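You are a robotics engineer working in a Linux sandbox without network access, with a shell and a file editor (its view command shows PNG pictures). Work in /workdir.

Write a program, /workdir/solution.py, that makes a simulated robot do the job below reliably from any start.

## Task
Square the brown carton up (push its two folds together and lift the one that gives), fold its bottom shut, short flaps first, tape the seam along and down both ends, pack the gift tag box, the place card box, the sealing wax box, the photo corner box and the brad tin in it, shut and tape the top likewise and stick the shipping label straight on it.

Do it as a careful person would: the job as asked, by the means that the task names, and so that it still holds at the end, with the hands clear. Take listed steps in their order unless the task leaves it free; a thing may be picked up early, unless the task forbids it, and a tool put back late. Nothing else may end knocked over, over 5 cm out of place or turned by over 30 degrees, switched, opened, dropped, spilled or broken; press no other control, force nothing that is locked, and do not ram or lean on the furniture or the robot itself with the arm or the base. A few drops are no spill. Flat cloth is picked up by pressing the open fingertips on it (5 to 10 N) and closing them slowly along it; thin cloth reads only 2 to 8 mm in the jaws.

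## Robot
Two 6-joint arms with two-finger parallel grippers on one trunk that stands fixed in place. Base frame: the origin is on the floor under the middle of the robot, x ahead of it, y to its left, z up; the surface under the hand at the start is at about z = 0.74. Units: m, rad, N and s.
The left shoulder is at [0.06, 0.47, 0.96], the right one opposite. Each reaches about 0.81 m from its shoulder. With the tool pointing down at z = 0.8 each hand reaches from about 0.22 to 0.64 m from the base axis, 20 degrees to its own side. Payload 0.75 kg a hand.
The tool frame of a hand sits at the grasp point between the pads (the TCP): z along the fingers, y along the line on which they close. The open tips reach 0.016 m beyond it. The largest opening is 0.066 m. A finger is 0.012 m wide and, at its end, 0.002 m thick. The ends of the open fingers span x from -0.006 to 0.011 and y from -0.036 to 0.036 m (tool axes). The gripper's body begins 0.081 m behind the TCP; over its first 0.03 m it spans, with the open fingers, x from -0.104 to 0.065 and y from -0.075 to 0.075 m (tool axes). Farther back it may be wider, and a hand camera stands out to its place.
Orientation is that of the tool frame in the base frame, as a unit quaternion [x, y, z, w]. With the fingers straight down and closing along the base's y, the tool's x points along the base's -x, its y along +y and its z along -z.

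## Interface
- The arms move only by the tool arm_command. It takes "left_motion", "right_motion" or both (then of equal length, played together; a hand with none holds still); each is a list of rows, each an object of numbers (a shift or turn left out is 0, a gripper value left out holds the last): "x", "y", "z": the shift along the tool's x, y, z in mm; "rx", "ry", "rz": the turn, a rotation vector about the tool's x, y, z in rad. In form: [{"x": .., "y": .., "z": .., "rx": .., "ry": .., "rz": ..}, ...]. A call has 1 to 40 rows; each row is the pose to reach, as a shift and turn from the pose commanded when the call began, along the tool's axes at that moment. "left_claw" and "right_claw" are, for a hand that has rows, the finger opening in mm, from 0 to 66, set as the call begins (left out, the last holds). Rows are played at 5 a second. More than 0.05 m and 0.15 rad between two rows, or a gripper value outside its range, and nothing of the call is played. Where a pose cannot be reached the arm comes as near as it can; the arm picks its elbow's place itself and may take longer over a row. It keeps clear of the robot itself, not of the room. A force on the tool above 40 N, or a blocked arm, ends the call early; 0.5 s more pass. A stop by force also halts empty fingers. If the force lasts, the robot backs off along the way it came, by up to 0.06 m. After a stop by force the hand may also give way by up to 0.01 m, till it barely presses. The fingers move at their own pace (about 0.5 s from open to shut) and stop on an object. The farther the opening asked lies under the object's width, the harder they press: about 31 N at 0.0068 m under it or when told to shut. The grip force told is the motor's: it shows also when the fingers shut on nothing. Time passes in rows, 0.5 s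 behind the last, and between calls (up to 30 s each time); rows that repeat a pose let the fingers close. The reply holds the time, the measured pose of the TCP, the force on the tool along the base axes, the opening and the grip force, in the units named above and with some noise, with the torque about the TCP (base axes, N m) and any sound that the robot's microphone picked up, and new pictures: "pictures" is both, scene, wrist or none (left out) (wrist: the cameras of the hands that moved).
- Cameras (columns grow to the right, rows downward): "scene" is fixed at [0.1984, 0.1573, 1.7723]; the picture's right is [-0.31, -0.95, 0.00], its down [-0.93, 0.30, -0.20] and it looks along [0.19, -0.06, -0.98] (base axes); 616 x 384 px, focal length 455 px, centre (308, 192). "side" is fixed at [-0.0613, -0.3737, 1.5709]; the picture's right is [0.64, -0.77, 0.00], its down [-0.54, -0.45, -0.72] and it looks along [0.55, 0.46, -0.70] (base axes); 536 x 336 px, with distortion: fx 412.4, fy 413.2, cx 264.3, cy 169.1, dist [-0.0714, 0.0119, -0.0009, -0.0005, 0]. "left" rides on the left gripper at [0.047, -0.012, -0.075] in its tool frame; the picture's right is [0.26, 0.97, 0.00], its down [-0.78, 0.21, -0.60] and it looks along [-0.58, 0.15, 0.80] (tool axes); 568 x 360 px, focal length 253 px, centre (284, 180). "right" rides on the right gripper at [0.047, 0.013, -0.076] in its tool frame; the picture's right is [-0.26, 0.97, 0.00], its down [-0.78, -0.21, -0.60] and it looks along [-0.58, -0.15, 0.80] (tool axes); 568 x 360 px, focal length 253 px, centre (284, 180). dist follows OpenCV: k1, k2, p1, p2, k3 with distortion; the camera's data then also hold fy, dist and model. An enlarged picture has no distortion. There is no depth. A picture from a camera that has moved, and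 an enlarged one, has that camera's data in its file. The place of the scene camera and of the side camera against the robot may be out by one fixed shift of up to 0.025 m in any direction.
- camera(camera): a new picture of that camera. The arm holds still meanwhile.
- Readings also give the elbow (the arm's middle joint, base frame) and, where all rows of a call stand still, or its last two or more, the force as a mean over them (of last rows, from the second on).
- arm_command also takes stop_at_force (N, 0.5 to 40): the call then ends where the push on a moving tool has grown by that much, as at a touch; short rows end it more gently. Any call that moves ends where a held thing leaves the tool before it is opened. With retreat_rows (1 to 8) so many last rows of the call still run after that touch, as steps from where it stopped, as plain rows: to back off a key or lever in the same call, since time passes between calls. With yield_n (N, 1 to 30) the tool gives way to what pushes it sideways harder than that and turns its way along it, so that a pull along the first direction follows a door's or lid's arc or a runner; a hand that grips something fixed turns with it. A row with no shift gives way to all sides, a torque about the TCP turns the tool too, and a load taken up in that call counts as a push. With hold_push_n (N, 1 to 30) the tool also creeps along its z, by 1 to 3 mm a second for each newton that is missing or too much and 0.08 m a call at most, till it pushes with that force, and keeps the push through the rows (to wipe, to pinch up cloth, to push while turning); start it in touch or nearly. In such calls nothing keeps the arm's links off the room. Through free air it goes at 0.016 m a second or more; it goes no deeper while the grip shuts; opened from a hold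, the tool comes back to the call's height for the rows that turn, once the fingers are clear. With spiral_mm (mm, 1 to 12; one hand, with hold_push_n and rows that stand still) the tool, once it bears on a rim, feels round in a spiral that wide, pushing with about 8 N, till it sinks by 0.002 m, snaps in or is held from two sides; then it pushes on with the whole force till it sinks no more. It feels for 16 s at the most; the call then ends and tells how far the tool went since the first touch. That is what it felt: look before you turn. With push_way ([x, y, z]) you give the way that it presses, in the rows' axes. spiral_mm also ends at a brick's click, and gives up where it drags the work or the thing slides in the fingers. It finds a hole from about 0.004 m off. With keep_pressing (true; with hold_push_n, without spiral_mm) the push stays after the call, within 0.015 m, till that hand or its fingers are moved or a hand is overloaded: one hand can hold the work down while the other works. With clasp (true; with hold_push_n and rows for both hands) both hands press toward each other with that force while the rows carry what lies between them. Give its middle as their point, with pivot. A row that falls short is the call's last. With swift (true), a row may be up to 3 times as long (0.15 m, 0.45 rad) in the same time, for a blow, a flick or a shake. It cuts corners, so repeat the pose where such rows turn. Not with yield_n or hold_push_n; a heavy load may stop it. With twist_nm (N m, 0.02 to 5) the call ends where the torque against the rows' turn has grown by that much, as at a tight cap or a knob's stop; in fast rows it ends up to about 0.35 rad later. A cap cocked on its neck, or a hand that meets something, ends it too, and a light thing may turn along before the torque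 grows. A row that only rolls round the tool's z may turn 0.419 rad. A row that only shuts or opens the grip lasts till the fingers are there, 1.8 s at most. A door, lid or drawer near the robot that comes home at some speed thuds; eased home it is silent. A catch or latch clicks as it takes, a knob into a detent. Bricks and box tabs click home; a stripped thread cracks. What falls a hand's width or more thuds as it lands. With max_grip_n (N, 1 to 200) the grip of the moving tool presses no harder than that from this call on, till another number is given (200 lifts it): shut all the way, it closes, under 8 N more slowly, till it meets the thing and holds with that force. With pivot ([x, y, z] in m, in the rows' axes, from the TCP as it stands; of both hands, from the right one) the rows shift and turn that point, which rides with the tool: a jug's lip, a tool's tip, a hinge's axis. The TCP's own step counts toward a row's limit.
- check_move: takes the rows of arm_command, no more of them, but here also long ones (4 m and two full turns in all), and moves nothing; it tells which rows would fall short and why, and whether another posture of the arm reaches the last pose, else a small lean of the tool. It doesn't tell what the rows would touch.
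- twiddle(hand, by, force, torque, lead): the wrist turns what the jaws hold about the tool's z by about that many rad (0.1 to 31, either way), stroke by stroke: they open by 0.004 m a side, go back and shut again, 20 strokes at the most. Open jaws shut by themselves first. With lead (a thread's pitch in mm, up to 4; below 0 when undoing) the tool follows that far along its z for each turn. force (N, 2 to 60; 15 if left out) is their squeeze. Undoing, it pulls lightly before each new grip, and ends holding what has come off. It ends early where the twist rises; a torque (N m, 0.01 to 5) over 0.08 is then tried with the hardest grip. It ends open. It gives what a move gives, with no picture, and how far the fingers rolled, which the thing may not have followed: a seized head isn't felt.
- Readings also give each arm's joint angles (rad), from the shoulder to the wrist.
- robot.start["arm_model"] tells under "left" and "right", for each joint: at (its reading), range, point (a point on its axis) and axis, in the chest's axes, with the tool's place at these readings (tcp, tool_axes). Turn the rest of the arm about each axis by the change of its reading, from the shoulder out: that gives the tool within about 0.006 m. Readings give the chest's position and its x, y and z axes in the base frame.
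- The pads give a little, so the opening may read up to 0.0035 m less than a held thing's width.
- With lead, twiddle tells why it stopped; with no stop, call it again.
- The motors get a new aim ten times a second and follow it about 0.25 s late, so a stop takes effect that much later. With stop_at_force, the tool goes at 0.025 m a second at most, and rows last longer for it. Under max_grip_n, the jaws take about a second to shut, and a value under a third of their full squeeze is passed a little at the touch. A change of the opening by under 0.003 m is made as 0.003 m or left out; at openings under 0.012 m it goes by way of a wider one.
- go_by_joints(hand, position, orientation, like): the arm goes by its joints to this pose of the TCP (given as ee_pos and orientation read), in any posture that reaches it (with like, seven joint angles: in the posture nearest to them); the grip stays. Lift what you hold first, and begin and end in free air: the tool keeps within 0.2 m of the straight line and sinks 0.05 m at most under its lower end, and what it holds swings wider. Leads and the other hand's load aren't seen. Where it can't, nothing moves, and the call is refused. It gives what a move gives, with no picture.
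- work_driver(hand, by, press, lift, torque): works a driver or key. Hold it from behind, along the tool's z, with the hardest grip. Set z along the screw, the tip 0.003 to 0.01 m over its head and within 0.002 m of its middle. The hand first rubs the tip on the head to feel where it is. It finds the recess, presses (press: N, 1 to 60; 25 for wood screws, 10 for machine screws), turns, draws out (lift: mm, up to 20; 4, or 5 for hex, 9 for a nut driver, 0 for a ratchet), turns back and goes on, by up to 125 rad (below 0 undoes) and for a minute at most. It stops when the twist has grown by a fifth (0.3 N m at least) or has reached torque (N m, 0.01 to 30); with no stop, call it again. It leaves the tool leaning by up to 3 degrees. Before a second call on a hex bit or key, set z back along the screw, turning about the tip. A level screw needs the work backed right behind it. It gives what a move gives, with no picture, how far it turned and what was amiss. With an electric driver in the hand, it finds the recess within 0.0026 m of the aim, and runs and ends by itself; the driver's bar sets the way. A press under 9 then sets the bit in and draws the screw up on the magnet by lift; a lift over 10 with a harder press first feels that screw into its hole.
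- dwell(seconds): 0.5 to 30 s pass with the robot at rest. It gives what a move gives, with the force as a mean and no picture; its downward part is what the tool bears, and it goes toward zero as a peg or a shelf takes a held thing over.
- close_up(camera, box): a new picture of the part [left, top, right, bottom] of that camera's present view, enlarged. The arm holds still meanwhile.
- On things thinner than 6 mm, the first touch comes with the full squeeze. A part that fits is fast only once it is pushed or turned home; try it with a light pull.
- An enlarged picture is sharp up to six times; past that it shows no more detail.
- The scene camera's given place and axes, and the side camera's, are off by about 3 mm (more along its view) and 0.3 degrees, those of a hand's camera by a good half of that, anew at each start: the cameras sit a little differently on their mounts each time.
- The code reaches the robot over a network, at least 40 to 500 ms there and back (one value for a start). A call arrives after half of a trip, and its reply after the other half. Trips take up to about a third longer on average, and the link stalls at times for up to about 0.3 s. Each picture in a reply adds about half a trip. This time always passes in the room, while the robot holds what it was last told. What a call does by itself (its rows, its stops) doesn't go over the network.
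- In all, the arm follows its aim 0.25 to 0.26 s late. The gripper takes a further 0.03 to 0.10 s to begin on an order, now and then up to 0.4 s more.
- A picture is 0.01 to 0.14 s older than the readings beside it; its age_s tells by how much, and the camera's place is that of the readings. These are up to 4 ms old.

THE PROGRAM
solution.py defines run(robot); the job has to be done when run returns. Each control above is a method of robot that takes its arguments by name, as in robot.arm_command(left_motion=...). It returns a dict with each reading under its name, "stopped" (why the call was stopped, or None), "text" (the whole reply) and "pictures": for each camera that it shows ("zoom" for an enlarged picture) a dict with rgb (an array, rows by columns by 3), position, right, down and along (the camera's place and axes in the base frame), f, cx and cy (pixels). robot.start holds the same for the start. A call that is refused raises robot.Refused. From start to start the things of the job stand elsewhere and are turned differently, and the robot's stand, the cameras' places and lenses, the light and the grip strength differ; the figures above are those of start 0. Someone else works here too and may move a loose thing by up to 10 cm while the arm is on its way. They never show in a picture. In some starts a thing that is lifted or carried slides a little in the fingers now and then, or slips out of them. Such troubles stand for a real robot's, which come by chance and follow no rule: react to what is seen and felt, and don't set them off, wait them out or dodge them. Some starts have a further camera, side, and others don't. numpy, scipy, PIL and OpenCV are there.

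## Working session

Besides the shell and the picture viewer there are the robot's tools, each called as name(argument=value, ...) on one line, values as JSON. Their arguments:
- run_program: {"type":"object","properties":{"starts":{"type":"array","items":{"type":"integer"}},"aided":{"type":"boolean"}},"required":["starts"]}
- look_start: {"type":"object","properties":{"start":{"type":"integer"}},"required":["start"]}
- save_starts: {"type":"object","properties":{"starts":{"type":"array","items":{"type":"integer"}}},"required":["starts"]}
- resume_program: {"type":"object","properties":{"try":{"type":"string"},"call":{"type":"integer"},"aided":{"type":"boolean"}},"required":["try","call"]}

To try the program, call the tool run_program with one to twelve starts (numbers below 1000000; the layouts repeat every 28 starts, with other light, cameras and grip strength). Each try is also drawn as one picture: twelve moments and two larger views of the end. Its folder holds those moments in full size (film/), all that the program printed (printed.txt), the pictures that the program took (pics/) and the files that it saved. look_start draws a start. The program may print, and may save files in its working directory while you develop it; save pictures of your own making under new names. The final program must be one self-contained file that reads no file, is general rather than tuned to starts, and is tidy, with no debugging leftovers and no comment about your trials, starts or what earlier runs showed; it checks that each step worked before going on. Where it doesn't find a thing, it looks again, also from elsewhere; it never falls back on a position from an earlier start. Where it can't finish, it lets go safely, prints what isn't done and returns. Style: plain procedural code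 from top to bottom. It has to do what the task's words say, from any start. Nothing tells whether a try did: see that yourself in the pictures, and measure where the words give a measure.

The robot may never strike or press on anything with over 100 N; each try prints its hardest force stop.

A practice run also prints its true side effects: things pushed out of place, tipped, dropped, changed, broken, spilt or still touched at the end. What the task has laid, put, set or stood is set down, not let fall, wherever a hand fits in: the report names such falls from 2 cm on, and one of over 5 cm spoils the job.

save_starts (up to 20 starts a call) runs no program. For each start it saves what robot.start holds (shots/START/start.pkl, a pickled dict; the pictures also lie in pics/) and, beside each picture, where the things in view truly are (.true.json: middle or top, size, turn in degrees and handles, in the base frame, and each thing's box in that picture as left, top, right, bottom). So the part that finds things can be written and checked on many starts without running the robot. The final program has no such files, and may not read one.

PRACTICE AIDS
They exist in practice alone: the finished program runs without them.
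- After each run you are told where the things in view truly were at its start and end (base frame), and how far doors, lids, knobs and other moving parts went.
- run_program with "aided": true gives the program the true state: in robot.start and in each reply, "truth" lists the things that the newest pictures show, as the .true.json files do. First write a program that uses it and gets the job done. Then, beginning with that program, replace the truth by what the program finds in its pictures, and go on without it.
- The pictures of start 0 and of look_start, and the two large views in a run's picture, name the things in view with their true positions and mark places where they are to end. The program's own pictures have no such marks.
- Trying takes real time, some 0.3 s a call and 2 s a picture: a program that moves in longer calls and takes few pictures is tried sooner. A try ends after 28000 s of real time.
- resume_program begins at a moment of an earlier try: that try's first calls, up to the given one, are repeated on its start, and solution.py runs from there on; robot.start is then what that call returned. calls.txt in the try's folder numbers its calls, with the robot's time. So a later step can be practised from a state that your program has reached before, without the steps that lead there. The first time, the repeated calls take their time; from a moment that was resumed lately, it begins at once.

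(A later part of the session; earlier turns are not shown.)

```bash
cd /workdir; cat > solution.py <<'E'
import numpy as np, json
from scipy.spatial.transform import Rotation as Rot
from PIL import Image

def project(pic,p):
    d=np.asarray(p)-pic['position']
    z=d@pic['along']
    return np.array([pic['cx']+pic['f']*(d@pic['right'])/z, pic['cy']+pic['f']*(d@pic['down'])/z])

def run(robot):
    s=robot.start
    print(s.get('truth'))
    r=robot.go_by_joints(hand='right',position=[0.25,-0.55,1.1],orientation=[0,1,0,0])
    print(r['text'])
    r=robot.go_by_joints(hand='left',position=[0.25,0.6,1.1],orientation=[0,1,0,0])
    print(r['text'])
    r=robot.camera(camera='scene'); sc=r['pictures']['scene']
    print(r.get('truth'))
    r=robot.camera(camera='side'); sd=r['pictures']['side']
    for cam,pic in (('scene',sc),('side',sd)):
        for name,p,w in (('sheet',[0.72,0.05,0.85],110),('gun',[0.446,-0.265,0.77],60),('label',[0.414,-0.425,0.8],40),('carton',[0.388,0.0,0.75],100),('tray',[0.435,0.345,0.75],70)):
            u=project(pic,p)
            H,W=pic['rgb'].shape[:2]
            box=[max(0,u[0]-w*1.2),max(0,u[1]-w*.9),min(W,u[0]+w*1.2),min(H,u[1]+w*.9)]
            r=robot.close_up(camera=cam,box=[int(b) for b in box])
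            z=r['pictures']['zoom']
            print(cam,name,box,{k:(v if k!='rgb' else v.shape) for k,v in z.items()})
E

```

```text
(no output)
```

run_program(starts=[5], aided=true)

```text
start 5: the program ran to its end; ended at 9 s after 14 calls; force stops 0; side effects: none; picture: runs/003_start5/film.png
truly, at the start (base frame, m): brown carton middle [0.43, 0.09, 0.742], turned -90.0 degrees; gift tag box middle [0.52, 0.39, 0.759], turned -93.0 degrees; brown carton inside top [0.388, 0.09, 0.818], turned -90.0 degrees; place card box middle [0.52, 0.3, 0.76], turned -87.0 degrees; sealing wax box middle [0.385, 0.39, 0.757], turned -87.0 degrees; photo corner box middle [0.41, 0.3, 0.758], turned -93.0 degrees; brad tin middle [0.33, 0.3, 0.756], turned -90.0 degrees; shipping label middle [0.414, -0.425, 0.815], turned -90.0 degrees; brown carton back bottom flap middle [0.344, -0.06, 0.751], turned to 0.0 degrees (shut 90.0, open 0.0); brown carton back wall middle [0.43, -0.06, 0.751], turned to 178.0 degrees (shut 90.0, open 0.0); order tray middle [0.435, 0.345, 0.745], turned -90.0 degrees; brown carton front bottom flap middle [0.344, 0.09, 0.742], turned to 0.0 degrees (shut 90.0, open 0.0); brown carton back top flap middle [0.517, -0.06, 0.751], turned to 0.0 degrees (shut 90.0, open 0.0); brown carton left bottom flap middle [0.348, 0.125, 0.748], turned to 0.0 degrees (shut 90.0, open 0.0); brown carton left wall middle [0.43, 0.125, 0.748], turned to 2.0 degrees (shut 90.0, open 0.0); blue tape gun middle [0.446, -0.265, 0.769], turned 0.0 degrees
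truly, at the end (base frame, m): brown carton middle [0.43, 0.09, 0.742], turned -90.0 degrees; gift tag box middle [0.52, 0.39, 0.759], turned -93.0 degrees; brown carton inside top [0.388, 0.09, 0.818], turned -90.0 degrees; place card box middle [0.52, 0.3, 0.76], turned -87.0 degrees; sealing wax box middle [0.385, 0.39, 0.757], turned -87.0 degrees; photo corner box middle [0.41, 0.3, 0.758], turned -93.0 degrees; brad tin middle [0.33, 0.3, 0.756], turned -90.0 degrees; shipping label middle [0.414, -0.425, 0.815], turned -90.0 degrees; label feeder middle [0.44, -0.425, 0.777], turned -90.0 degrees
truly, parts that move: brown carton back bottom flap turns from 90 (shut) to 0 (open) degrees: 0 at the start, 0 to 0 on the way, 0 at the end; brown carton back wall turns from 90 (shut) to 0 (open) degrees: 178 at the start, 178 to 178 on the way, 178 at the end; brown carton front bottom flap turns from 90 (shut) to 0 (open) degrees: 0 at the start, 0 to 0 on the way, 0 at the end; brown carton back top flap turns from 90 (shut) to 0 (open) degrees: 0 at the start, 0 to 0 on the way, 0 at the end; brown carton left bottom flap turns from 90 (shut) to 0 (open) degrees: 0 at the start, 0 to 0 on the way, 0 at the end; brown carton left wall turns from 90 (shut) to 0 (open) degrees: 2 at the start, 2 to 2 on the way, 2 at the end; brown carton left top flap turns from 90 (shut) to 0 (open) degrees: 0 at the start, 0 to 0 on the way, 0 at the end; brown carton front top flap turns from 90 (shut) to 0 (open) degrees: 0 at the start, 0 to 0 on the way, 0 at the end
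': array([-0.9112,  0.2282, -0.343 ]), 'along': array([ 0.3327, -0.0833, -0.9393]), 'f': 1125.4, 'cx': 299.5, 'cy': 147.2, 'age_s': 0.026, 'rgb': (384, 616, 3)}
scene tray [np.float64(95.81373078192567), np.float64(164.338544184128), np.float64(263.81373078192564), np.float64(290.338544184128)] {'position': array([-0.0206,  0.114 ,  2.0757]), 'right': array([-0.2429, -0.9701,  0.    ]), 'down': array([-0.9112,  0.2282, -0.343 ]), 'along': array([ 0.3327, -0.0833, -0.9393]), 'f': 1607.7, 'cx': 701.1, 'cy': 85.3, 'age_s': 0.05, 'rgb': (384, 616, 3)}
side sheet [np.float64(149.14596156823683), np.float64(211.65442736457248), np.float64(413.1459615682368), 336] {'position': array([0.9604, 0.0407, 1.6052]), 'right': array([-0.0933,  0.9956,  0.    ]), 'down': array([ 0.7933,  0.0743, -0.6042]), 'along': array([-0.6016, -0.0564, -0.7968]), 'f': 787.5, 'cx': 233.3, 'cy': -22.1, 'age_s': 0.047, 'rgb': (332, 536, 3)}
side gun [np.float64(89.85278474965946), np.float64(144.60828539838482), np.float64(233.85278474965946), np.float64(252.60828539838482)] {'position': array([0.9604, 0.0407, 1.6052]), 'right': array([-0.0933,  0.9956,  0.    ]), 'down': array([ 0.7933,  0.0743, -0.6042]), 'along': array([-0.6016, -0.0564, -0.7968]), 'f': 1200.1, 'cx': 585.2, 'cy': 76.6, 'age_s': 0.028, 'rgb': (332, 536, 3)}
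side label [np.float64(52.11132796932432), np.float64(140.4371569865903), np.float64(148.11132796932432), np.float64(212.4371569865903)] {'position': array([0.9604, 0.0407, 1.6052]), 'right': array([-0.0933,  0.9956,  0.    ]), 'down': array([ 0.7933,  0.0743, -0.6042]), 'along': array([-0.6016, -0.0564, -0.7968]), 'f': 1792.4, 'cx': 1022.3, 'cy': 133.5, 'age_s': 0.025, 'rgb': (332, 536, 3)}
side carton [np.float64(149.26900283547496), np.float64(102.08719565294612), np.float64(389.26900283547496), np.float64(282.0871956529461)] {'position': array([0.9604, 0.0407, 1.6052]), 'right': array([-0.0933,  0.9956,  0.    ]), 'down': array([ 0.7933,  0.0743, -0.6042]), 'along': array([-0.6016, -0.0564, -0.7968]), 'f': 723.2, 'cx': 258.9, 'cy': 123.1, 'age_s': 0.026, 'rgb': (332, 536, 3)}
side tray [np.float64(322.6589939803424), np.float64(155.65393575206053), np.float64(490.6589939803424), np.float64(281.65393575206053)] {'position': array([0.9604, 0.0407, 1.6052]), 'right': array([-0.0933,  0.9956,  0.    ]), 'down': array([ 0.7933,  0.0743, -0.6042]), 'along': array([-0.6016, -0.0564, -0.7968]), 'f': 1015.3, 'cx': -104.0, 'cy': 36.5, 'age_s': 0.026, 'rgb': (332, 536, 3)}
```

```bash
cd /workdir; ls -R runs/003_start5; head -c 3000 runs/003_start5/printed.txt; cat runs/003_start5/calls.txt; python3 -c "
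from PIL import Image
import glob
fs=sorted(glob.glob('runs/003_start5/pics/*zoom*.png'))
print(fs)
for k in (0,5):
  M=Image.new('RGB',(616*2,384*3))
  for j,f in enumerate(fs[k:k+5]): M.paste(Image.open(f),((j%2)*616,(j//2)*384))
  M.save(f'tmp/z{k}.png')
"
```

```text
runs/003_start5:
calls.txt
film
film.png
pics
printed.txt
solution.py

runs/003_start5/film:
00_0s.png
01_0s.png
02_0s.png
03_5s.png
04_5s.png
05_5s.png
06_5s.png
07_5s.png
08_5s.png
09_9s.png
10_9s.png
11_9s.png

runs/003_start5/pics:
000_left.json
000_left.png
000_right.json
000_right.png
000_scene.json
000_scene.png
000_side.json
000_side.png
003_scene.json
003_scene.png
004_side.json
004_side.png
005_zoom.json
005_zoom.png
006_zoom.json
006_zoom.png
007_zoom.json
007_zoom.png
008_zoom.json
008_zoom.png
009_zoom.json
009_zoom.png
010_zoom.json
010_zoom.png
011_zoom.json
011_zoom.png
012_zoom.json
012_zoom.png
013_zoom.json
013_zoom.png
014_zoom.json
014_zoom.png
[{'name': 'brown carton', 'centre': [0.43, 0.09, 0.742], 'size': [0.22, 0.096, 0.004], 'yaw': -90.0, 'tilt': 0, 'foot_top_z': [0.74, 0.743]}, {'name': 'gift tag box', 'centre': [0.52, 0.39, 0.759], 'size': [0.052, 0.09, 0.028], 'yaw': -93.0, 'tilt': 0, 'foot_top_z': [0.745, 0.773]}, {'name': 'brown carton inside', 'top': [0.388, 0.09, 0.818], 'size': [0.208, 0.138], 'yaw': -90.0}, {'name': 'place card box', 'centre': [0.52, 0.3, 0.76], 'size': [0.055, 0.095, 0.03], 'yaw': -87.0, 'tilt': 0, 'foot_top_z': [0.745, 0.775]}, {'name': 'sealing wax box', 'centre': [0.385, 0.39, 0.757], 'size': [0.04, 0.1, 0.024], 'yaw': -87.0, 'tilt': 0, 'foot_top_z': [0.745, 0.769]}, {'name': 'photo corner box', 'centre': [0.41, 0.3, 0.758], 'size': [0.045, 0.06, 0.026], 'yaw': -93.0, 'tilt': 0, 'foot_top_z': [0.745, 0.771]}, {'name': 'brad tin', 'centre': [0.33, 0.3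, 0.756], 'size': [0.046, 0.046, 0.022], 'yaw': -90.0, 'tilt': 0, 'foot_top_z': [0.745, 0.767]}, {'name': 'shipping label', 'centre': [0.414, -0.425, 0.815], 'size': [0.076, 0.114, 0.0], 'yaw': -90.0, 'tilt': 0, 'foot_top_z': [0.814, 0.816]}, {'name': 'brown carton back bottom flap', 'centre': [0.344, -0.06, 0.751], 'handles': [[0.314, -0.096, 0.751]], 'moves': 'turns', 'axis': [0.0, -1.0, 0.0], 'pivot': [0.382, -0.06, 0.751], 'now': 0.0, 'shut_open': [90.0, 0.0]}, {'name': 'brown carton back wall', 'centre': [0.43, -0.06, 0.751], 'moves': 'turns', 'axis': [-1.0, 0.0, 0.0], 'pivot': [0.43, -0.17, 0.749], 'now': 178.0, 'shut_open': [90.0, 0.0]}, {'name': 'order tray', 'centre': [0.435, 0.345, 0.745], 'size': [0.2, 0.29, 0.011], 'yaw': -90.0, 'tilt': 0, 'foot_top_z': [0.74, 0.751]}, {'name': 'brown carton front bottom flap', 'centre': [0.344, 0.09, 0.742], 'handles': [[0.314, 0.126, 0.742]], 'moves': 'turns', 'axis': [0.0, 1.0, 0.0], 'pivot': [0.382, 0.09, 0.742], 'now': 0.0, 'shut_open': [90.0, 0.0]}, {'name': 'brown carton back top flap', 'centre': [0.517, -0.06, 0.751], 'handles': [[0.547, -0.06, 0.751]], 'moves': 'turns', 'axis': [0.0, 1.0, 0.0], 'pivot': [0.479, -0.06, 0.751], 'now': 0.0, 'shut_open': [90.0, 0.0]}, {'name': 'brown carton left bottom flap', 'centre': [0.348, 0.125, 0.748], 'handles': [[0.318, 0.101, 0.749]], 'moves': 'turns', 'axis': [0.0, -1.0, 0.03], 'pivot': [0.386, 0.125, 0.748], 'now': 0.0, 'shut_open': [90.0, 0.0]}, {'name': 'brown carton left wall', 'centre': [0.43, 0.125, 0.748], 'moves': 'turns', 'axis': [-1.0, 0.0, 0.0], 'pivot': [0.43, 0.05, 0.749], 'now': 2.0, 'shut_open': [90.0, 0.0]}, {'name': 'blue tape gun', 'centre': [0.446, -0.265, 0.769], 'size': [0.307, 0.125, 0.058], 'yaw': 0.0, 'tilt': 0, 'foot_top_z': [0.74, 0.798], 'handles': [[0.352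, -0.282, 0.769]]}]
clock: 2.4
left_ee_pos: [0.4658, 0.3568, 1.0094]
left_orientation: [0.002, 1.0, 0.002, -0.006]
left_wrist_force: [-5.5, 1.0, -3.4]
left_ft_torque: [-0.1, -0.22, 0.01]
left_width: 0.0659
left_grip_force: 0.2
left_joint angles: [0.272, 0.227, 0.0, 1.445, 0.0, 1.484, 0.267]
left_elbow: [0.1812, 0.4361, 1.239]
right_ee_p1 2.4 s go_by_joints
2 4.4 s go_by_joints
3 4.6 s camera
4 5.1 s camera
5 5.5 s close_up
6 5.9 s close_up
7 6.3 s close_up
8 6.7 s close_up
9 7.0 s close_up
10 7.5 s close_up
11 7.8 s close_up
12 8.3 s close_up
13 8.7 s close_up
14 9.1 s close_up
['runs/003_start5/pics/005_zoom.png', 'runs/003_start5/pics/006_zoom.png', 'runs/003_start5/pics/007_zoom.png', 'runs/003_start5/pics/008_zoom.png', 'runs/003_start5/pics/009_zoom.png', 'runs/003_start5/pics/010_zoom.png', 'runs/003_start5/pics/011_zoom.png', 'runs/003_start5/pics/012_zoom.png', 'runs/003_start5/pics/013_zoom.png', 'runs/003_start5/pics/014_zoom.png']
```

View /workdir/tmp/z0.png

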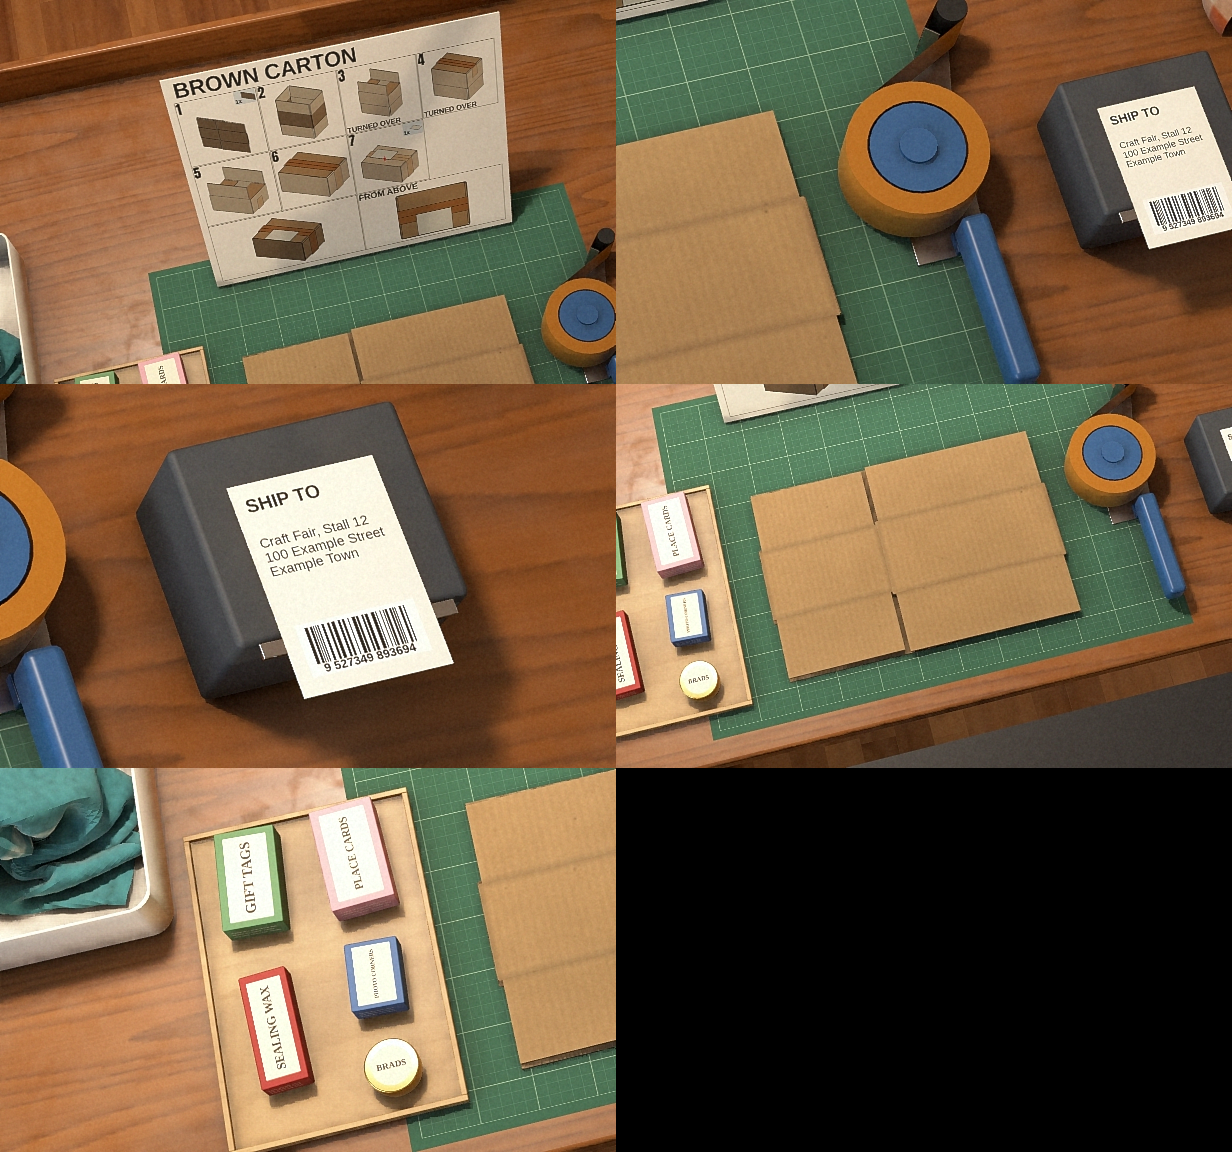

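View /workdir/tmp/z5.png

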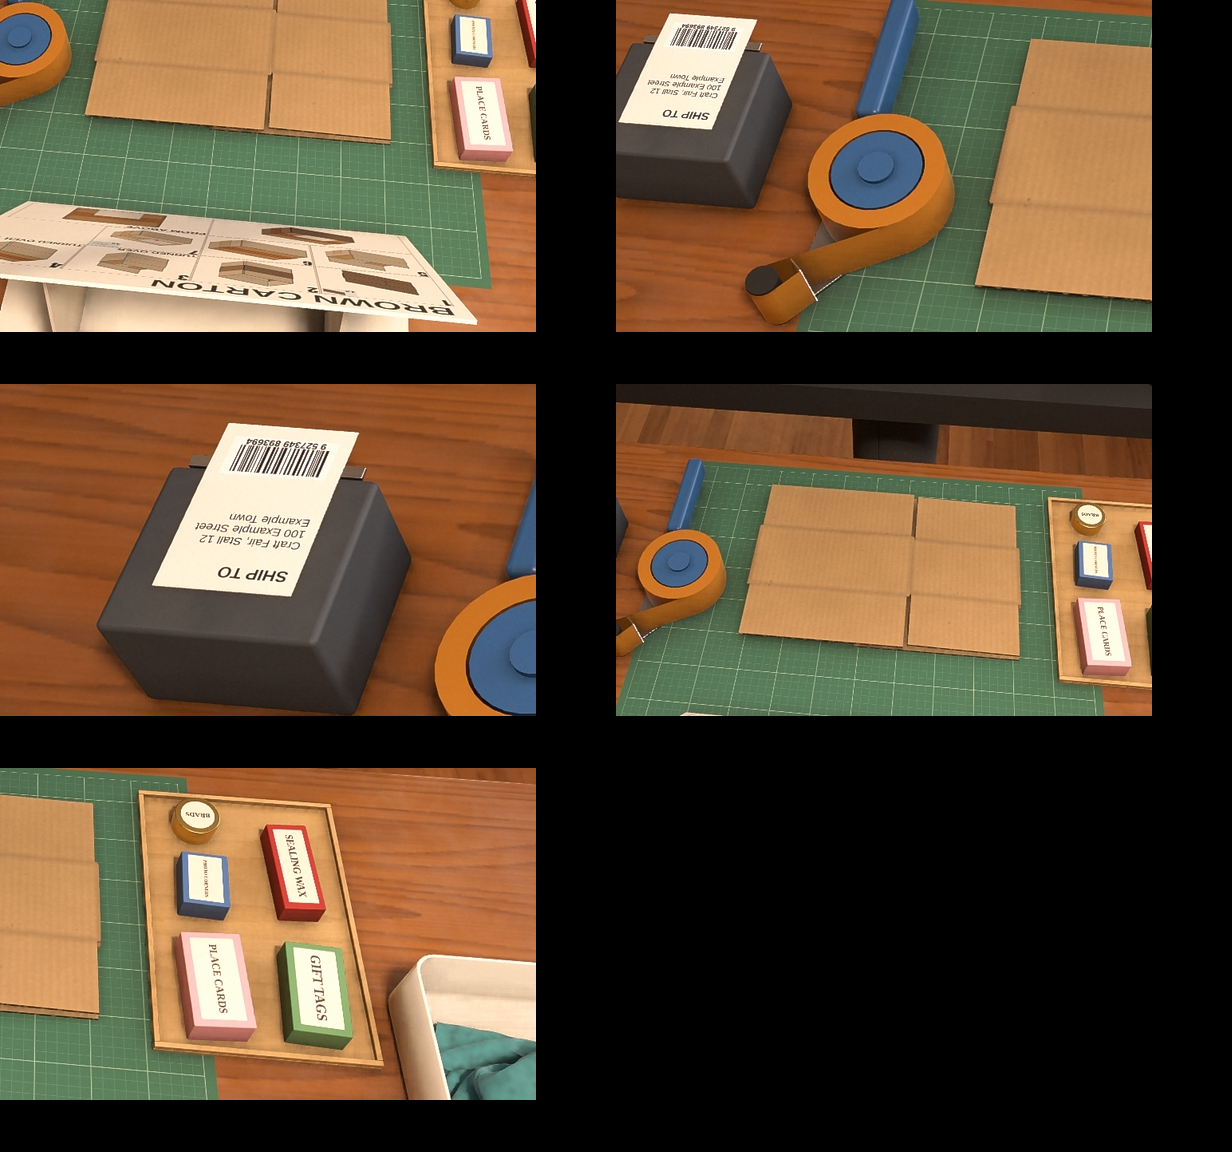

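View /workdir/runs/003_start5/film.png

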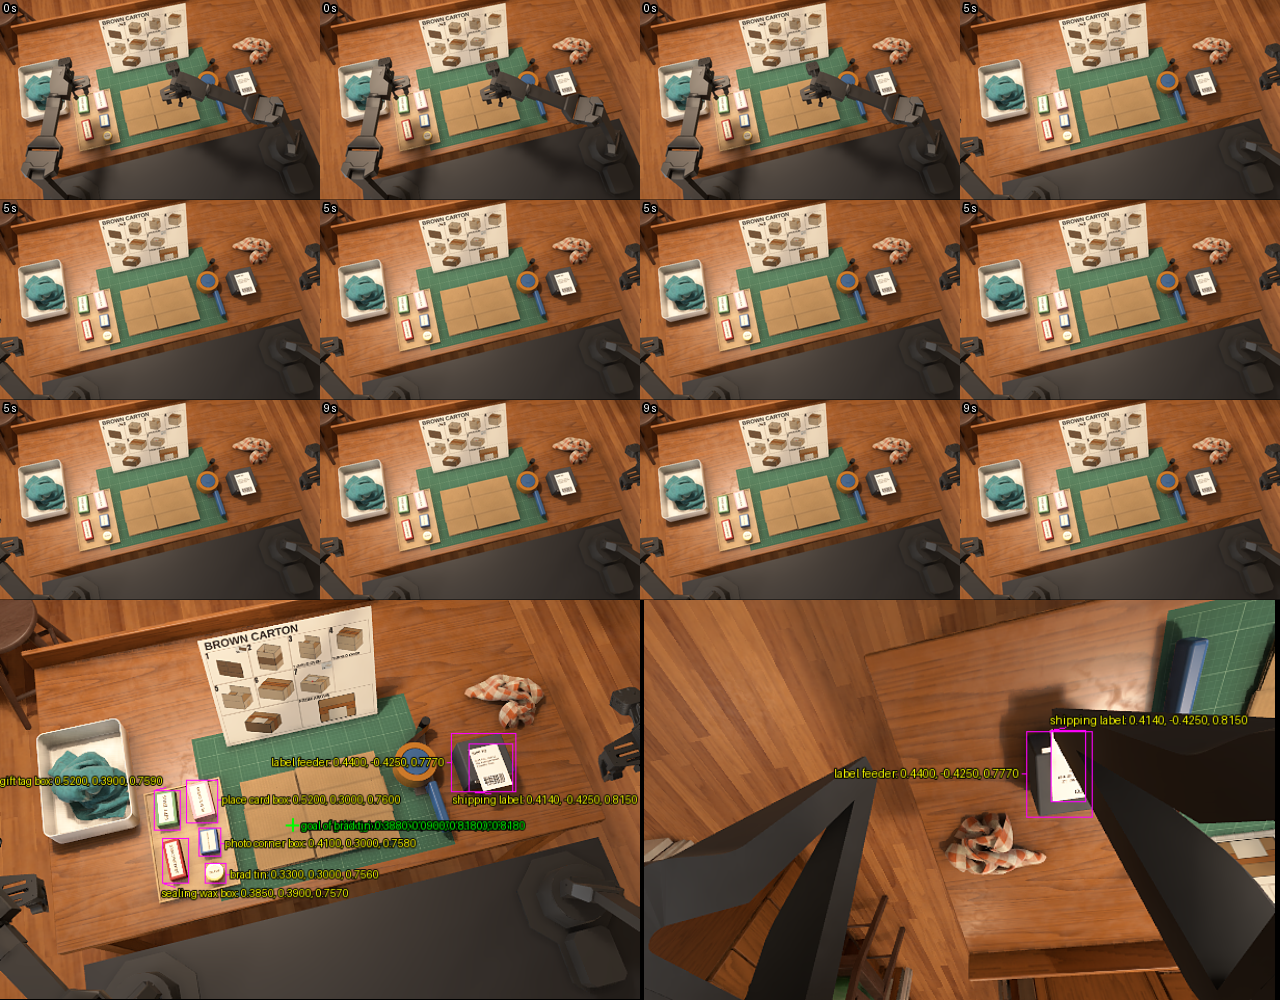

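```bash
cd /workdir; python3 -c "import mujoco" ; which gcc g++ cc; python3 - <<'E'
import pickle,numpy as np
for i in (0,5,11):
    s=pickle.load(open(f'shots/{i}/start.pkl','rb'))
    for h in ('left','right'):
        m=s['arm_model'][h]; P=np.array(m['point']); t=np.array(m['tcp'])
        print(i,h,np.round(m['at'],3), np.linalg.norm(P[3]-P[1]), np.linalg.norm(P[5]-P[3]), np.linalg.norm(t-P[5]), P[1], m['axis'][0], m['axis'][4],m['axis'][6])
        u=P[3]-P[1]; f=P[5]-P[3]
        print('  upper elev',np.arctan2(u[2],np.hypot(*u[:2]))+m['at'][1],'fore elev',np.arctan2(f[2],np.hypot(*f[:2]))+m['at'][1]+m['at'][3])
E
sed -n 2,60p runs/003_start5/printed.txt | cut -c1-300
```

```text
0 left [ 0.16   0.045  0.     1.65  -0.     1.455  0.158] 0.30584631761719805 0.29998484961744315 0.19980573064854776 [0.06 0.47 0.  ] [0.0, 0.0, -1.0] [-0.9797, 0.1578, 0.1238] [0.008, -0.0014, 1.0]
  upper elev 1.3747264290496677 fore elev 1.57089963521448
0 right [1.089e+00 5.140e-01 0.000e+00 8.830e-01 1.000e-03 1.759e+00 1.085e+00] 0.3058006049699706 0.30003774762519464 0.19971865210840975 [ 0.06 -0.47  0.  ] [0.0, 0.0, 1.0] [0.4567, 0.8725, 0.1737] [-0.0069, -0.0118, -0.9999]
  upper elev 1.3749104013076598 fore elev 1.5707895134361736
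5 left [0.272 0.226 0.    1.445 0.    1.482 0.267] 0.30584056303897955 0.2999637811469911 0.19971414571832413 [0.06 0.47 0.  ] [0.0, 0.0, -1.0] [-0.9585, 0.2669, 0.1004] [0.0117, -0.0029, 0.9999]
  upper elev 1.3747392356128416 fore elev 1.5709853844806463
5 right [0.965 0.577 0.    0.915 0.002 1.662 0.961] 0.30584167472730067 0.3000509790019023 0.19981451398734779 [ 0.06 -0.47  0.  ] [0.0, 0.0, 1.0] [0.5676, 0.8195, 0.0789] [-0.0082, -0.0088, -0.9999]
  upper elev 1.3748485384015487 fore elev 1.5709789405433705
11 left [ 1.280e-01 -1.300e-02  0.000e+00  1.532e+00  1.000e-03  1.634e+00
  1.270e-01] 0.3058250970734744 0.30002256581797304 0.1997133445716635 [0.06 0.47 0.  ] [0.0, 0.0, -1.0] [-0.9906, 0.1271, -0.0509] [0.0121, -0.001, 0.9999]
  upper elev 1.3748945032258646 fore elev 1.570848293518542
11 right [1.11  0.601 0.    1.051 0.002 1.502 1.104] 0.30589287340505333 0.30001014982830165 0.19971702481260833 [ 0.06 -0.47  0.  ] [0.0, 0.0, 1.0] [0.4434, 0.8926, -0.0815] [-0.0072, -0.0111, -0.9999]
  upper elev 1.3748937803333536 fore elev 1.5707250534232213
clock: 2.4
left_ee_pos: [0.4658, 0.3568, 1.0094]
left_orientation: [0.002, 1.0, 0.002, -0.006]
left_wrist_force: [-5.5, 1.0, -3.4]
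left_ft_torque: [-0.1, -0.22, 0.01]
left_width: 0.0659
left_grip_force: 0.2
left_joint angles: [0.272, 0.227, 0.0, 1.445, 0.0, 1.484, 0.267]
left_elbow: [0.1812, 0.4361, 1.239]
right_ee_pos: [0.2543, -0.5508, 1.0958]
right_orientation: [-0.001, 1.0, 0.003, -0.007]
right_wrist_force: [7.8, -2.1, 4.6]
right_ft_torque: [-0.03, -0.27, 0.01]
right_width: 0.0659
right_grip_force: 0.0
right_joint angles: [-0.394, -0.471, 0.0, 1.904, 0.0, 1.726, -0.396]
right_elbow: [-0.0172, -0.4379, 1.254]
chest position: [0.0, -0.0, 0.9598]
chest axes: [[1.0, -0.0001, 0.0], [0.0001, 1.0, 0.0], [0.0, 0.0, 1.0]]
clock: 4.4
left_ee_pos: [0.2543, 0.6012, 1.0952]
left_orientation: [-0.001, 1.0, -0.005, -0.007]
left_wrist_force: [7.7, 4.1, 4.0]
left_ft_torque: [0.12, -0.23, 0.04]
left_width: 0.0659
left_grip_force: 0.1
left_joint angles: [-0.593, -0.393, 0.0, 1.847, 0.0, 1.705, -0.593]
left_elbow: [0.0102, 0.4371, 1.2598]
right_ee_pos: [0.2536, -0.5509, 1.0952]
right_orientation: [0.0, 1.0, 0.004, -0.008]
right_wrist_force: [6.6, -2.2, 3.2]
right_ft_torque: [-0.04, -0.23, -0.01]
right_width: 0.0659
right_grip_force: 0.0
right_joint angles: [-0.396, -0.473, 0.0, 1.908, 0.0, 1.726, -0.398]
right_elbow: [-0.0172, -0.4379, 1.254]
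chest position: [0.0, -0.0, 0.9598]
chest axes: [[1.0, 0.0001, 0.0], [-0.0001, 1.0, 0.0], [0.0, 0.0, 1.0]]
[{'name': 'brown carton', 'centre': [0.43, 0.09, 0.742], 'size': [0.22, 0.096, 0.004], 'yaw': -90.0, 'tilt': 0, 'foot_top_z': [0.74, 0.743]}, {'name': 'gift tag box', 'centre': [0.52, 0.39, 0.759], 'size': [0.052, 0.09, 0.028], 'yaw': -93.0, 'tilt': 0, 'foot_top_z': [0.745, 0.773]}, {'name': 'brown 
scene sheet [np.float64(131.7084533679896), 0, np.float64(395.7084533679896), np.float64(189.85426548932713)] {'position': array([-0.0206,  0.114 ,  2.0757]), 'right': array([-0.2429, -0.9701,  0.    ]), 'down': array([-0.9112,  0.2282, -0.343 ]), 'along': array([ 0.3327, -0.0833, -0.9393]), 'f': 10
scene gun [np.float64(330.9295848067578), np.float64(114.18700739209007), np.float64(474.9295848067578), np.float64(222.18700739209007)] {'position': array([-0.0206,  0.114 ,  2.0757]), 'right': array([-0.2429, -0.9701,  0.    ]), 'down': array([-0.9112,  0.2282, -0.343 ]), 'along': array([ 0.3327, 
scene label [np.float64(418.6274574967704), np.float64(125.04297442589888), np.float64(514.6274574967704), np.float64(197.04297442589888)] {'position': array([-0.0206,  0.114 ,  2.0757]), 'right': array([-0.2429, -0.9701,  0.    ]), 'down': array([-0.9112,  0.2282, -0.343 ]), 'along': array([ 0.3327
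scene carton [np.float64(192.30235692655862), np.float64(123.38724817190834), np.float64(432.3023569265586), np.float64(303.38724817190837)] {'position': array([-0.0206,  0.114 ,  2.0757]), 'right': array([-0.2429, -0.9701,  0.    ]), 'down': array([-0.9112,  0.2282, -0.343 ]), 'along': array([ 0.33
scene tray [np.float64(95.81373078192567), np.float64(164.338544184128), np.float64(263.81373078192564), np.float64(290.338544184128)] {'position': array([-0.0206,  0.114 ,  2.0757]), 'right': array([-0.2429, -0.9701,  0.    ]), 'down': array([-0.9112,  0.2282, -0.343 ]), 'along': array([ 0.3327, -0
side sheet [np.float64(149.14596156823683), np.float64(211.65442736457248), np.float64(413.1459615682368), 336] {'position': array([0.9604, 0.0407, 1.6052]), 'right': array([-0.0933,  0.9956,  0.    ]), 'down': array([ 0.7933,  0.0743, -0.6042]), 'along': array([-0.6016, -0.0564, -0.7968]), 'f': 787
side gun [np.float64(89.85278474965946), np.float64(144.60828539838482), np.float64(233.85278474965946), np.float64(252.60828539838482)] {'position': array([0.9604, 0.0407, 1.6052]), 'right': array([-0.0933,  0.9956,  0.    ]), 'down': array([ 0.7933,  0.0743, -0.6042]), 'along': array([-0.6016, -0.
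side label [np.float64(52.11132796932432), np.float64(140.4371569865903), np.float64(148.11132796932432), np.float64(212.4371569865903)] {'position': array([0.9604, 0.0407, 1.6052]), 'right': array([-0.0933,  0.9956,  0.    ]), 'down': array([ 0.7933,  0.0743, -0.6042]), 'along': array([-0.6016, -0.
side carton [np.float64(149.26900283547496), np.float64(102.08719565294612), np.float64(389.26900283547496), np.float64(282.0871956529461)] {'position': array([0.9604, 0.0407, 1.6052]), 'right': array([-0.0933,  0.9956,  0.    ]), 'down': array([ 0.7933,  0.0743, -0.6042]), 'along': array([-0.6016, 
side tray [np.float64(322.6589939803424), np.float64(155.65393575206053), np.float64(490.6589939803424), np.float64(281.65393575206053)] {'position': array([0.9604, 0.0407, 1.6052]), 'right': array([-0.0933,  0.9956,  0.    ]), 'down': array([ 0.7933,  0.0743, -0.6042]), 'along': array([-0.6016, -0.which: no gcc in (/usr/local/sbin:/usr/local/bin:/usr/sbin:/usr/bin:/sbin:/bin)
which: no g++ in (/usr/local/sbin:/usr/local/bin:/usr/sbin:/usr/bin:/sbin:/bin)
which: no cc in (/usr/local/sbin:/usr/local/bin:/usr/sbin:/usr/bin:/sbin:/bin)
```

```bash
cd /workdir; mkdir -p dev; cat > dev/lib0.py <<'E'
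import numpy as np, json, pickle, os
import cv2
from scipy.spatial.transform import Rotation as Rot
np.set_printoptions(precision=4, suppress=True, linewidth=200)
S = {}
SIDE = {'left': 1, 'right': -1}
X, Y, Z = np.eye(3)
LIM = np.array([[-3.054, 3.054], [-1.815, 1.221], [0.035, 3.106], [-3.054, 3.054], [-1.832, 2.199], [-3.054, 3.054]])
R0 = np.array([[0, 0, 1.], [0, 1, 0], [-1, 0, 0]])
def rot(axis, a): return Rot.from_rotvec(np.asarray(axis, float) * a).as_matrix()
def unit(v): v = np.asarray(v, float); return v / np.linalg.norm(v)
def rotvec(R): return Rot.from_matrix(R).as_rotvec()
def frame(z, x):
    z = unit(z); x = unit(np.asarray(x, float) - z * (z @ x)); return np.c_[x, np.cross(z, x), z]
def pose(p, R):
    T = np.eye(4); T[:3, :3] = R; T[:3, 3] = p; return T
def inv(T): return pose(-T[:3, :3].T @ T[:3, 3], T[:3, :3].T)
def fk(hand, q):
    m = -SIDE[hand]
    A = rot(Z, m * q[0]); sh = np.array([0.06, 0.47 * SIDE[hand], 0.96])
    e = sh + A @ rot(Y, q[1] - 1.3748) @ X * 0.3058
    B = A @ rot(Y, q[1] + q[2] - np.pi / 2)
    w = e + B @ X * 0.3
    R = B @ rot(X, m * q[3]) @ rot(Y, q[4]) @ rot(X, m * q[5]) @ R0
    return pose(w + R[:, 2] * 0.1998, R)
def ik(hand, T, flip=False):
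    m = -SIDE[hand]
    d = T[:3, 3] - T[:3, 2] * 0.1998 - np.array([0.06, 0.47 * SIDE[hand], 0.96])
    yaw = np.arctan2(d[1], d[0]); r = np.linalg.norm(d); el = np.arctan2(d[2], np.hypot(d[0], d[1]))
    if r > 0.6057 or r < 0.02: return None
    a = np.arccos((0.3058 ** 2 + r * r - 0.09) / (2 * 0.3058 * r)); b = np.arccos((0.09 + r * r - 0.3058 ** 2) / (0.6 * r))
    q1 = 1.3748 - (el + a); q2 = np.pi / 2 - (el - b) - q1
    M = (rot(Z, yaw) @ rot(Y, q1 + q2 - np.pi / 2)).T @ T[:3, :3] @ R0.T
    s = -1 if flip else 1
    q4 = s * np.arccos(np.clip(M[0, 0], -1, 1))
    q3 = np.arctan2(s * M[1, 0], -s * M[2, 0]); q5 = np.arctan2(s * M[0, 1], s * M[0, 2])
    return np.array([m * yaw, q1, q2, m * q3, q4, m * q5])
def margin(q): return -9 if q is None else min((q - LIM[:, 0]).min(), (LIM[:, 1] - q).min())
def note(r):
    S['r'] = r; return r
def joints(hand): return np.delete(np.array(S['r'][hand + '_joint angles']), 2)
def read(hand): return pose(S['r'][hand + '_ee_pos'], Rot.from_quat(S['r'][hand + '_orientation']).as_matrix())
def force(hand): return np.array(S['r'][hand + '_wrist_force'])
def begin(robot):
    S['robot'] = robot; note(robot.start)
    S['cmd'] = {h: read(h) for h in SIDE}
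def between(A, B, t):
    return pose(A[:3, 3] + t * (B[:3, 3] - A[:3, 3]), A[:3, :3] @ rot(rotvec(A[:3, :3].T @ B[:3, :3]), t))
def row(A, B):
    D = inv(A) @ B
    return dict(zip(('x', 'y', 'z', 'rx', 'ry', 'rz'), [float(v) for v in np.r_[D[:3, 3] * 1000, rotvec(D[:3, :3])]]))
def move(left=None, right=None, step=0.03, turn=0.12, hold=0, **opts):
    ways = {h: ([w] if isinstance(w, np.ndarray) else list(w)) for h, w in (('left', left), ('right', right)) if w is not None}
    n = max(len(w) for w in ways.values())
    ways = {h: [S['cmd'][h]] + w + [w[-1]] * (n - len(w)) for h, w in ways.items()}
    dense = {h: [] for h in ways}
    for i in range(n):
        k = 1
        for w in ways.values():
            D = inv(w[i]) @ w[i + 1]
            k = max(k, int(np.ceil(max(np.linalg.norm(D[:3, 3]) / step, np.linalg.norm(rotvec(D[:3, :3])) / turn) - 1e-6)))
        for h, w in ways.items():
            dense[h] += [between(w[i], w[i + 1], (j + 1) / k) for j in range(k)]
    for h in dense: dense[h] += [dense[h][-1]] * hold
    total = len(next(iter(dense.values())))
    for a in range(0, total, 40):
        args = {h + '_motion': [row(S['cmd'][h], T) for T in d[a:a + 40]] for h, d in dense.items()}
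        r = note(S['robot'].arm_command(**args, **opts))
        for h, d in dense.items(): S['cmd'][h] = read(h) if r['stopped'] else d[a:a + 40][-1]
        if r['stopped']:
            print('STOPPED', r['stopped']); break
    return r
def jump(hand, T, flip=False):
    q = ik(hand, T, flip)
    kw = {} if q is None else dict(like=[float(v) for v in np.insert(q, 2, 0)])
    r = note(S['robot'].go_by_joints(hand=hand, position=[float(v) for v in T[:3, 3]], orientation=[float(v) for v in Rot.from_matrix(T[:3, :3]).as_quat()], **kw))
    S['cmd'][hand] = T.copy()
    if r['stopped']: print('STOPPED', r['stopped']); S['cmd'][hand] = read(hand)
    return r
def project(pic, p):
    d = np.asarray(p, float) - pic['position']; z = d @ pic['along']
    return np.stack([pic['cx'] + pic['f'] * (d @ pic['right']) / z, pic['cy'] + pic['f'] * (d @ pic['down']) / z], -1)
def shot(cam): return note(S['robot'].camera(camera=cam))['pictures'][cam]
def zoom(cam, box): return note(S['robot'].close_up(camera=cam, box=[int(b) for b in box]))['pictures']['zoom']
def zoom_at(cam, p, half, pic=None):
    pic = pic or S['robot'].start['pictures'].get(cam) or S['pics'][cam]
    u = project(pic, p); H, W = pic['rgb'].shape[:2]
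    w = half * pic['f'] / ((np.asarray(p) - pic['position']) @ pic['along'])
    return zoom(cam, [max(0, u[0] - w * 1.6), max(0, u[1] - w), min(W, u[0] + w * 1.6), min(H, u[1] + w)])
CAM = {'left': pose([0.047, -0.012, -0.075], frame([-0.58, 0.15, 0.80], [0.26, 0.97, 0])), 'right': pose([0.047, 0.013, -0.076], frame([-0.58, -0.15, 0.80], [-0.26, 0.97, 0]))}
DOWN = frame(-Z, -X)
def report(tag, hand):
    D = inv(S['cmd'][hand]) @ read(hand)
    print(tag, hand, 'pos', read(hand)[:3, 3], 'err mm', np.round((read(hand)[:3, 3] - S['cmd'][hand][:3, 3]) * 1000, 1), 'deg', np.round(np.degrees(rotvec(D[:3, :3])), 1), 'F', force(hand), 'w', S['r'][hand + '_width'], 't', S['r']['clock'])
E
cat > dev/e1.py <<'E'
def run(robot):
    begin(robot)
    print(os.getcwd(), os.path.exists('/workdir/dev'), os.listdir('.'))
    for h in SIDE: print(fk(h, joints(h)) - read(h), ik(h, read(h)) - joints(h))
    jump('left', pose([0.25, 0.6, 1.1], DOWN))
    r = move(right=pose([0.42, -0.25, 0.95], DOWN)); print(r['text']); print(r.keys()); report('a', 'right')
    log = []
    def look(cam, at, up, box=None):
        C = pose(cam, frame(np.array(at) - cam, np.cross(np.array(at) - cam, up)))
        T = C @ inv(CAM['right'])
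        q = ik('right', T); print(T[:3, 3], q)
        if margin(q) < 0: print('skip'); return
        jump('right', T); report('j', 'right')
        p = shot('right'); log.append((dict(S['r'], pictures=None), p))
        if box: zoom('right', box)
    mid = [142, 50, 426, 230]
    look([0.55, -0.26, 0.99], [0.55, -0.26, 0.74], -X, mid)
    look([0.42, -0.15, 0.99], [0.56, -0.26, 0.77], -Z, mid)
    look([0.62, -0.10, 0.95], [0.56, -0.26, 0.77], -Z, mid)
    look([0.50, -0.42, 1.00], [0.55, -0.26, 0.77], -Z, mid)
    look([0.30, -0.26, 0.99], [0.40, -0.26, 0.77], -X, mid)
    look([0.36, -0.12, 0.97], [0.42, -0.26, 0.77], -Z, mid)
    look([0.42, 0.0, 1.10], [0.72, 0.03, 0.85], -Z, [100,20,470,250])
    pickle.dump(log, open('log.pkl', 'wb'))
    jump('right', pose([0.25, -0.55, 1.1], DOWN))
    for p in ([0.72,0.12,0.80],[0.72,-0.02,0.80],[0.76,0.12,0.92],[0.76,-0.02,0.92]): zoom_at('scene', p, 0.085)
    zoom_at('side', [0.56,-0.26,0.77], 0.08)
E
cat > mk <<'E'
#!/bin/bash
cd /workdir; cat "$@" > solution.py; python3 -m py_compile solution.py
E
chmod +x mk; ./mk dev/lib0.py dev/e1.py
cat > dev/mont.py <<'E'
import sys,glob
from PIL import Image, ImageDraw
# usage: mont out cols scale files...
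out,cols,sc=sys.argv[1],int(sys.argv[2]),float(sys.argv[3]); fs=sys.argv[4:]
ims=[Image.open(f).convert('RGB') for f in fs]
w=int(max(i.width for i in ims)*sc); h=int(max(i.height for i in ims)*sc)
M=Image.new('RGB',(w*cols,h*((len(ims)+cols-1)//cols)))
for j,(im,f) in enumerate(zip(ims,fs)):
    im=im.resize((int(im.width*sc),int(im.height*sc)),Image.LANCZOS); d=ImageDraw.Draw(im); t=f.split('/')[-1][:-4]
    d.rectangle([0,0,6*len(t)+2,11],fill='black'); d.text((1,0),t,fill='yellow')
    M.paste(im,((j%cols)*w,(j//cols)*h))
M.save(out)
E
```

```text
(no output)
```

run_program(starts=[5], aided=true)

```text
start 5: the program ran to its end; ended at 21 s after 20 calls; force stops 0; side effects: none; picture: runs/004_start5/film.png
truly, at the start (base frame, m): brown carton middle [0.43, 0.09, 0.742], turned -90.0 degrees; gift tag box middle [0.52, 0.39, 0.759], turned -93.0 degrees; brown carton inside top [0.388, 0.09, 0.818], turned -90.0 degrees; place card box middle [0.52, 0.3, 0.76], turned -87.0 degrees; sealing wax box middle [0.385, 0.39, 0.757], turned -87.0 degrees; photo corner box middle [0.41, 0.3, 0.758], turned -93.0 degrees; brad tin middle [0.33, 0.3, 0.756], turned -90.0 degrees; shipping label middle [0.414, -0.425, 0.815], turned -90.0 degrees; brown carton back bottom flap middle [0.344, -0.06, 0.751], turned to 0.0 degrees (shut 90.0, open 0.0); brown carton back wall middle [0.43, -0.06, 0.751], turned to 178.0 degrees (shut 90.0, open 0.0); order tray middle [0.435, 0.345, 0.745], turned -90.0 degrees; brown carton front bottom flap middle [0.344, 0.09, 0.742], turned to 0.0 degrees (shut 90.0, open 0.0); brown carton back top flap middle [0.517, -0.06, 0.751], turned to 0.0 degrees (shut 90.0, open 0.0); brown carton left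 bottom flap middle [0.348, 0.125, 0.748], turned to 0.0 degrees (shut 90.0, open 0.0); brown carton left wall middle [0.43, 0.125, 0.748], turned to 2.0 degrees (shut 90.0, open 0.0); blue tape gun middle [0.446, -0.265, 0.769], turned 0.0 degrees
truly, at the end (base frame, m): brown carton middle [0.43, 0.09, 0.742], turned -90.0 degrees; gift tag box middle [0.52, 0.39, 0.759], turned -93.0 degrees; brown carton inside top [0.388, 0.09, 0.818], turned -90.0 degrees; place card box middle [0.52, 0.3, 0.76], turned -87.0 degrees; sealing wax box middle [0.385, 0.39, 0.757], turned -87.0 degrees; photo corner box middle [0.41, 0.3, 0.758], turned -93.0 degrees; brad tin middle [0.33, 0.3, 0.756], turned -90.0 degrees; shipping label middle [0.414, -0.425, 0.815], turned -90.0 degrees; label feeder middle [0.44, -0.425, 0.777], turned -90.0 degrees
truly, parts that move: brown carton back bottom flap turns from 90 (shut) to 0 (open) degrees: 0 at the start, 0 to 0 on the way, 0 at the end; brown carton back wall turns from 90 (shut) to 0 (open) degrees: 178 at the start, 178 to 178 on the way, 178 at the end; brown carton front bottom flap turns from 90 (shut) to 0 (open) degrees: 0 at the start, 0 to 0 on the way, 0 at the end; brown carton back top flap turns from 90 (shut) to 0 (open) degrees: 0 at the start, 0 to 0 on the way, 0 at the end; brown carton left bottom flap turns from 90 (shut) to 0 (open) degrees: 0 at the start, 0 to 0 on the way, 0 at the end; brown carton left wall turns from 90 (shut) to 0 (open) degrees: 2 at the start, 2 to 2 on the way, 2 at the end; brown carton front top flap turns from 90 (shut) to 0 (open) degrees: 0 at the start, 0 to 0 on the way, 0 at the end; brown carton right top flap turns from 90 (shut) to 0 (open) degrees: -0 at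 the start, -0 to -0 on the way, -0 at the end
    0.0004]
 [ 0.      0.      0.      0.    ]] [ 0.0004 -0.0002  0.0016 -0.0012 -0.0011  0.0015]
[[ 0.      0.0008 -0.0033 -0.0002]
 [ 0.0008  0.      0.0001 -0.0001]
 [ 0.0033  0.0001  0.     -0.0005]
 [ 0.      0.      0.      0.    ]] [ 0.0008 -0.0005 -0.0007 -0.0028 -0.0005 -0.0003]
clock: 4.2
left_ee_pos: [0.2531, 0.6013, 1.0951]
left_orientation: [-0.002, 1.0, -0.004, -0.006]
left_wrist_force: [7.1, 4.0, 3.3]
left_ft_torque: [0.13, -0.2, 0.01]
left_width: 0.0659
left_grip_force: 0.0
left_joint angles: [-0.597, -0.396, 0.0, 1.85, 0.0, 1.705, -0.595]
left_elbow: [0.0099, 0.4361, 1.2601]
right_ee_pos: [0.4183, -0.2473, 0.9403]
right_orientation: [0.002, 1.0, -0.003, -0.013]
right_wrist_force: [12.8, 7.3, 0.0]
right_ft_torque: [-0.27, 0.25, -0.01]
right_width: 0.0659
right_grip_force: 0.0
right_joint angles: [0.552, 0.284, 0.0, 1.597, 0.009, 1.288, 0.552]
right_elbow: [0.18, -0.3959, 1.2309]
right joints allow a turn about the tool's z of: [2.443, -3.491]
chest position: [0.0, -0.0, 0.9598]
chest axes: [[1.0, 0.0, 0.0], [0.0, 1.0, 0.0], [0.0, 0.0, 1.0]]
dict_keys(['stopped', 'text', 'clock', 'left_ee_pos', 'left_orientation', 'left_wrist_force', 'left_ft_torque', 'left_width', 'left_grip_force', 'left_joint angles', 'left_elbow', 'right_ee_pos', 'right_orientation', 'right_wrist_force', 'right_ft_torque', 'right_width', 'right_grip_force', 'right_joint angles', 'right_elbow', "right joints allow a turn about the tool's z of", 'chest position', 'chest axes', 'truth', 'pictures'])
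a right pos [ 0.4183 -0.2473  0.9403] err mm [-1.7  2.7 -9.7] deg [0.3 1.5 0.2] F [12.8  7.3  0. ] w 0.0659 t 4.2
[ 0.5435 -0.2609  0.8999] None
skip
[ 0.46   -0.1826  0.9159] [ 0.6383  0.5208  1.3027 -0.0387  1.3125  1.0554]
j right pos [ 0.457  -0.185   0.9103] err mm [-3.  -2.4 -5.6] deg [ 0.7  0.7 -0. ] F [-11.1  -8.6  -1.9] w 0.0659 t 5.6
[ 0.5991 -0.1533  0.8802] None
skip
[ 0.5151 -0.3747  0.9234] [ 0.2123  0.425   1.4349 -0.0139  1.2844 -1.3105]
j right pos [ 0.5125 -0.3749  0.9022] err mm [ -2.6  -0.2 -21.2] deg [-2.8  0.6 -0. ] F [16.   3.5 -0.6] w 0.0659 t 9.1
[ 0.3313 -0.2609  0.9053] [0.5892 0.1869 1.8814 0.1218 1.2583 0.2817]
j right pos [ 0.3304 -0.2634  0.8938] err mm [ -0.9  -2.5 -11.5] deg [0.7 1.8 0.1] F [10.8  6.  -1.4] w 0.0659 t 12.0
[ 0.3787 -0.1657  0.8944] [ 0.7651  0.3844  1.6035 -0.0067  1.1605  1.675 ]
j right pos [ 0.3761 -0.1691  0.89  ] err mm [-2.6 -3.4 -4.4] deg [ 1.  -0.   0.1] F [-7.3 -7.7  0.7] w 0.0659 t 14.9
[0.4849 0.0056 1.0375] None
skip
```

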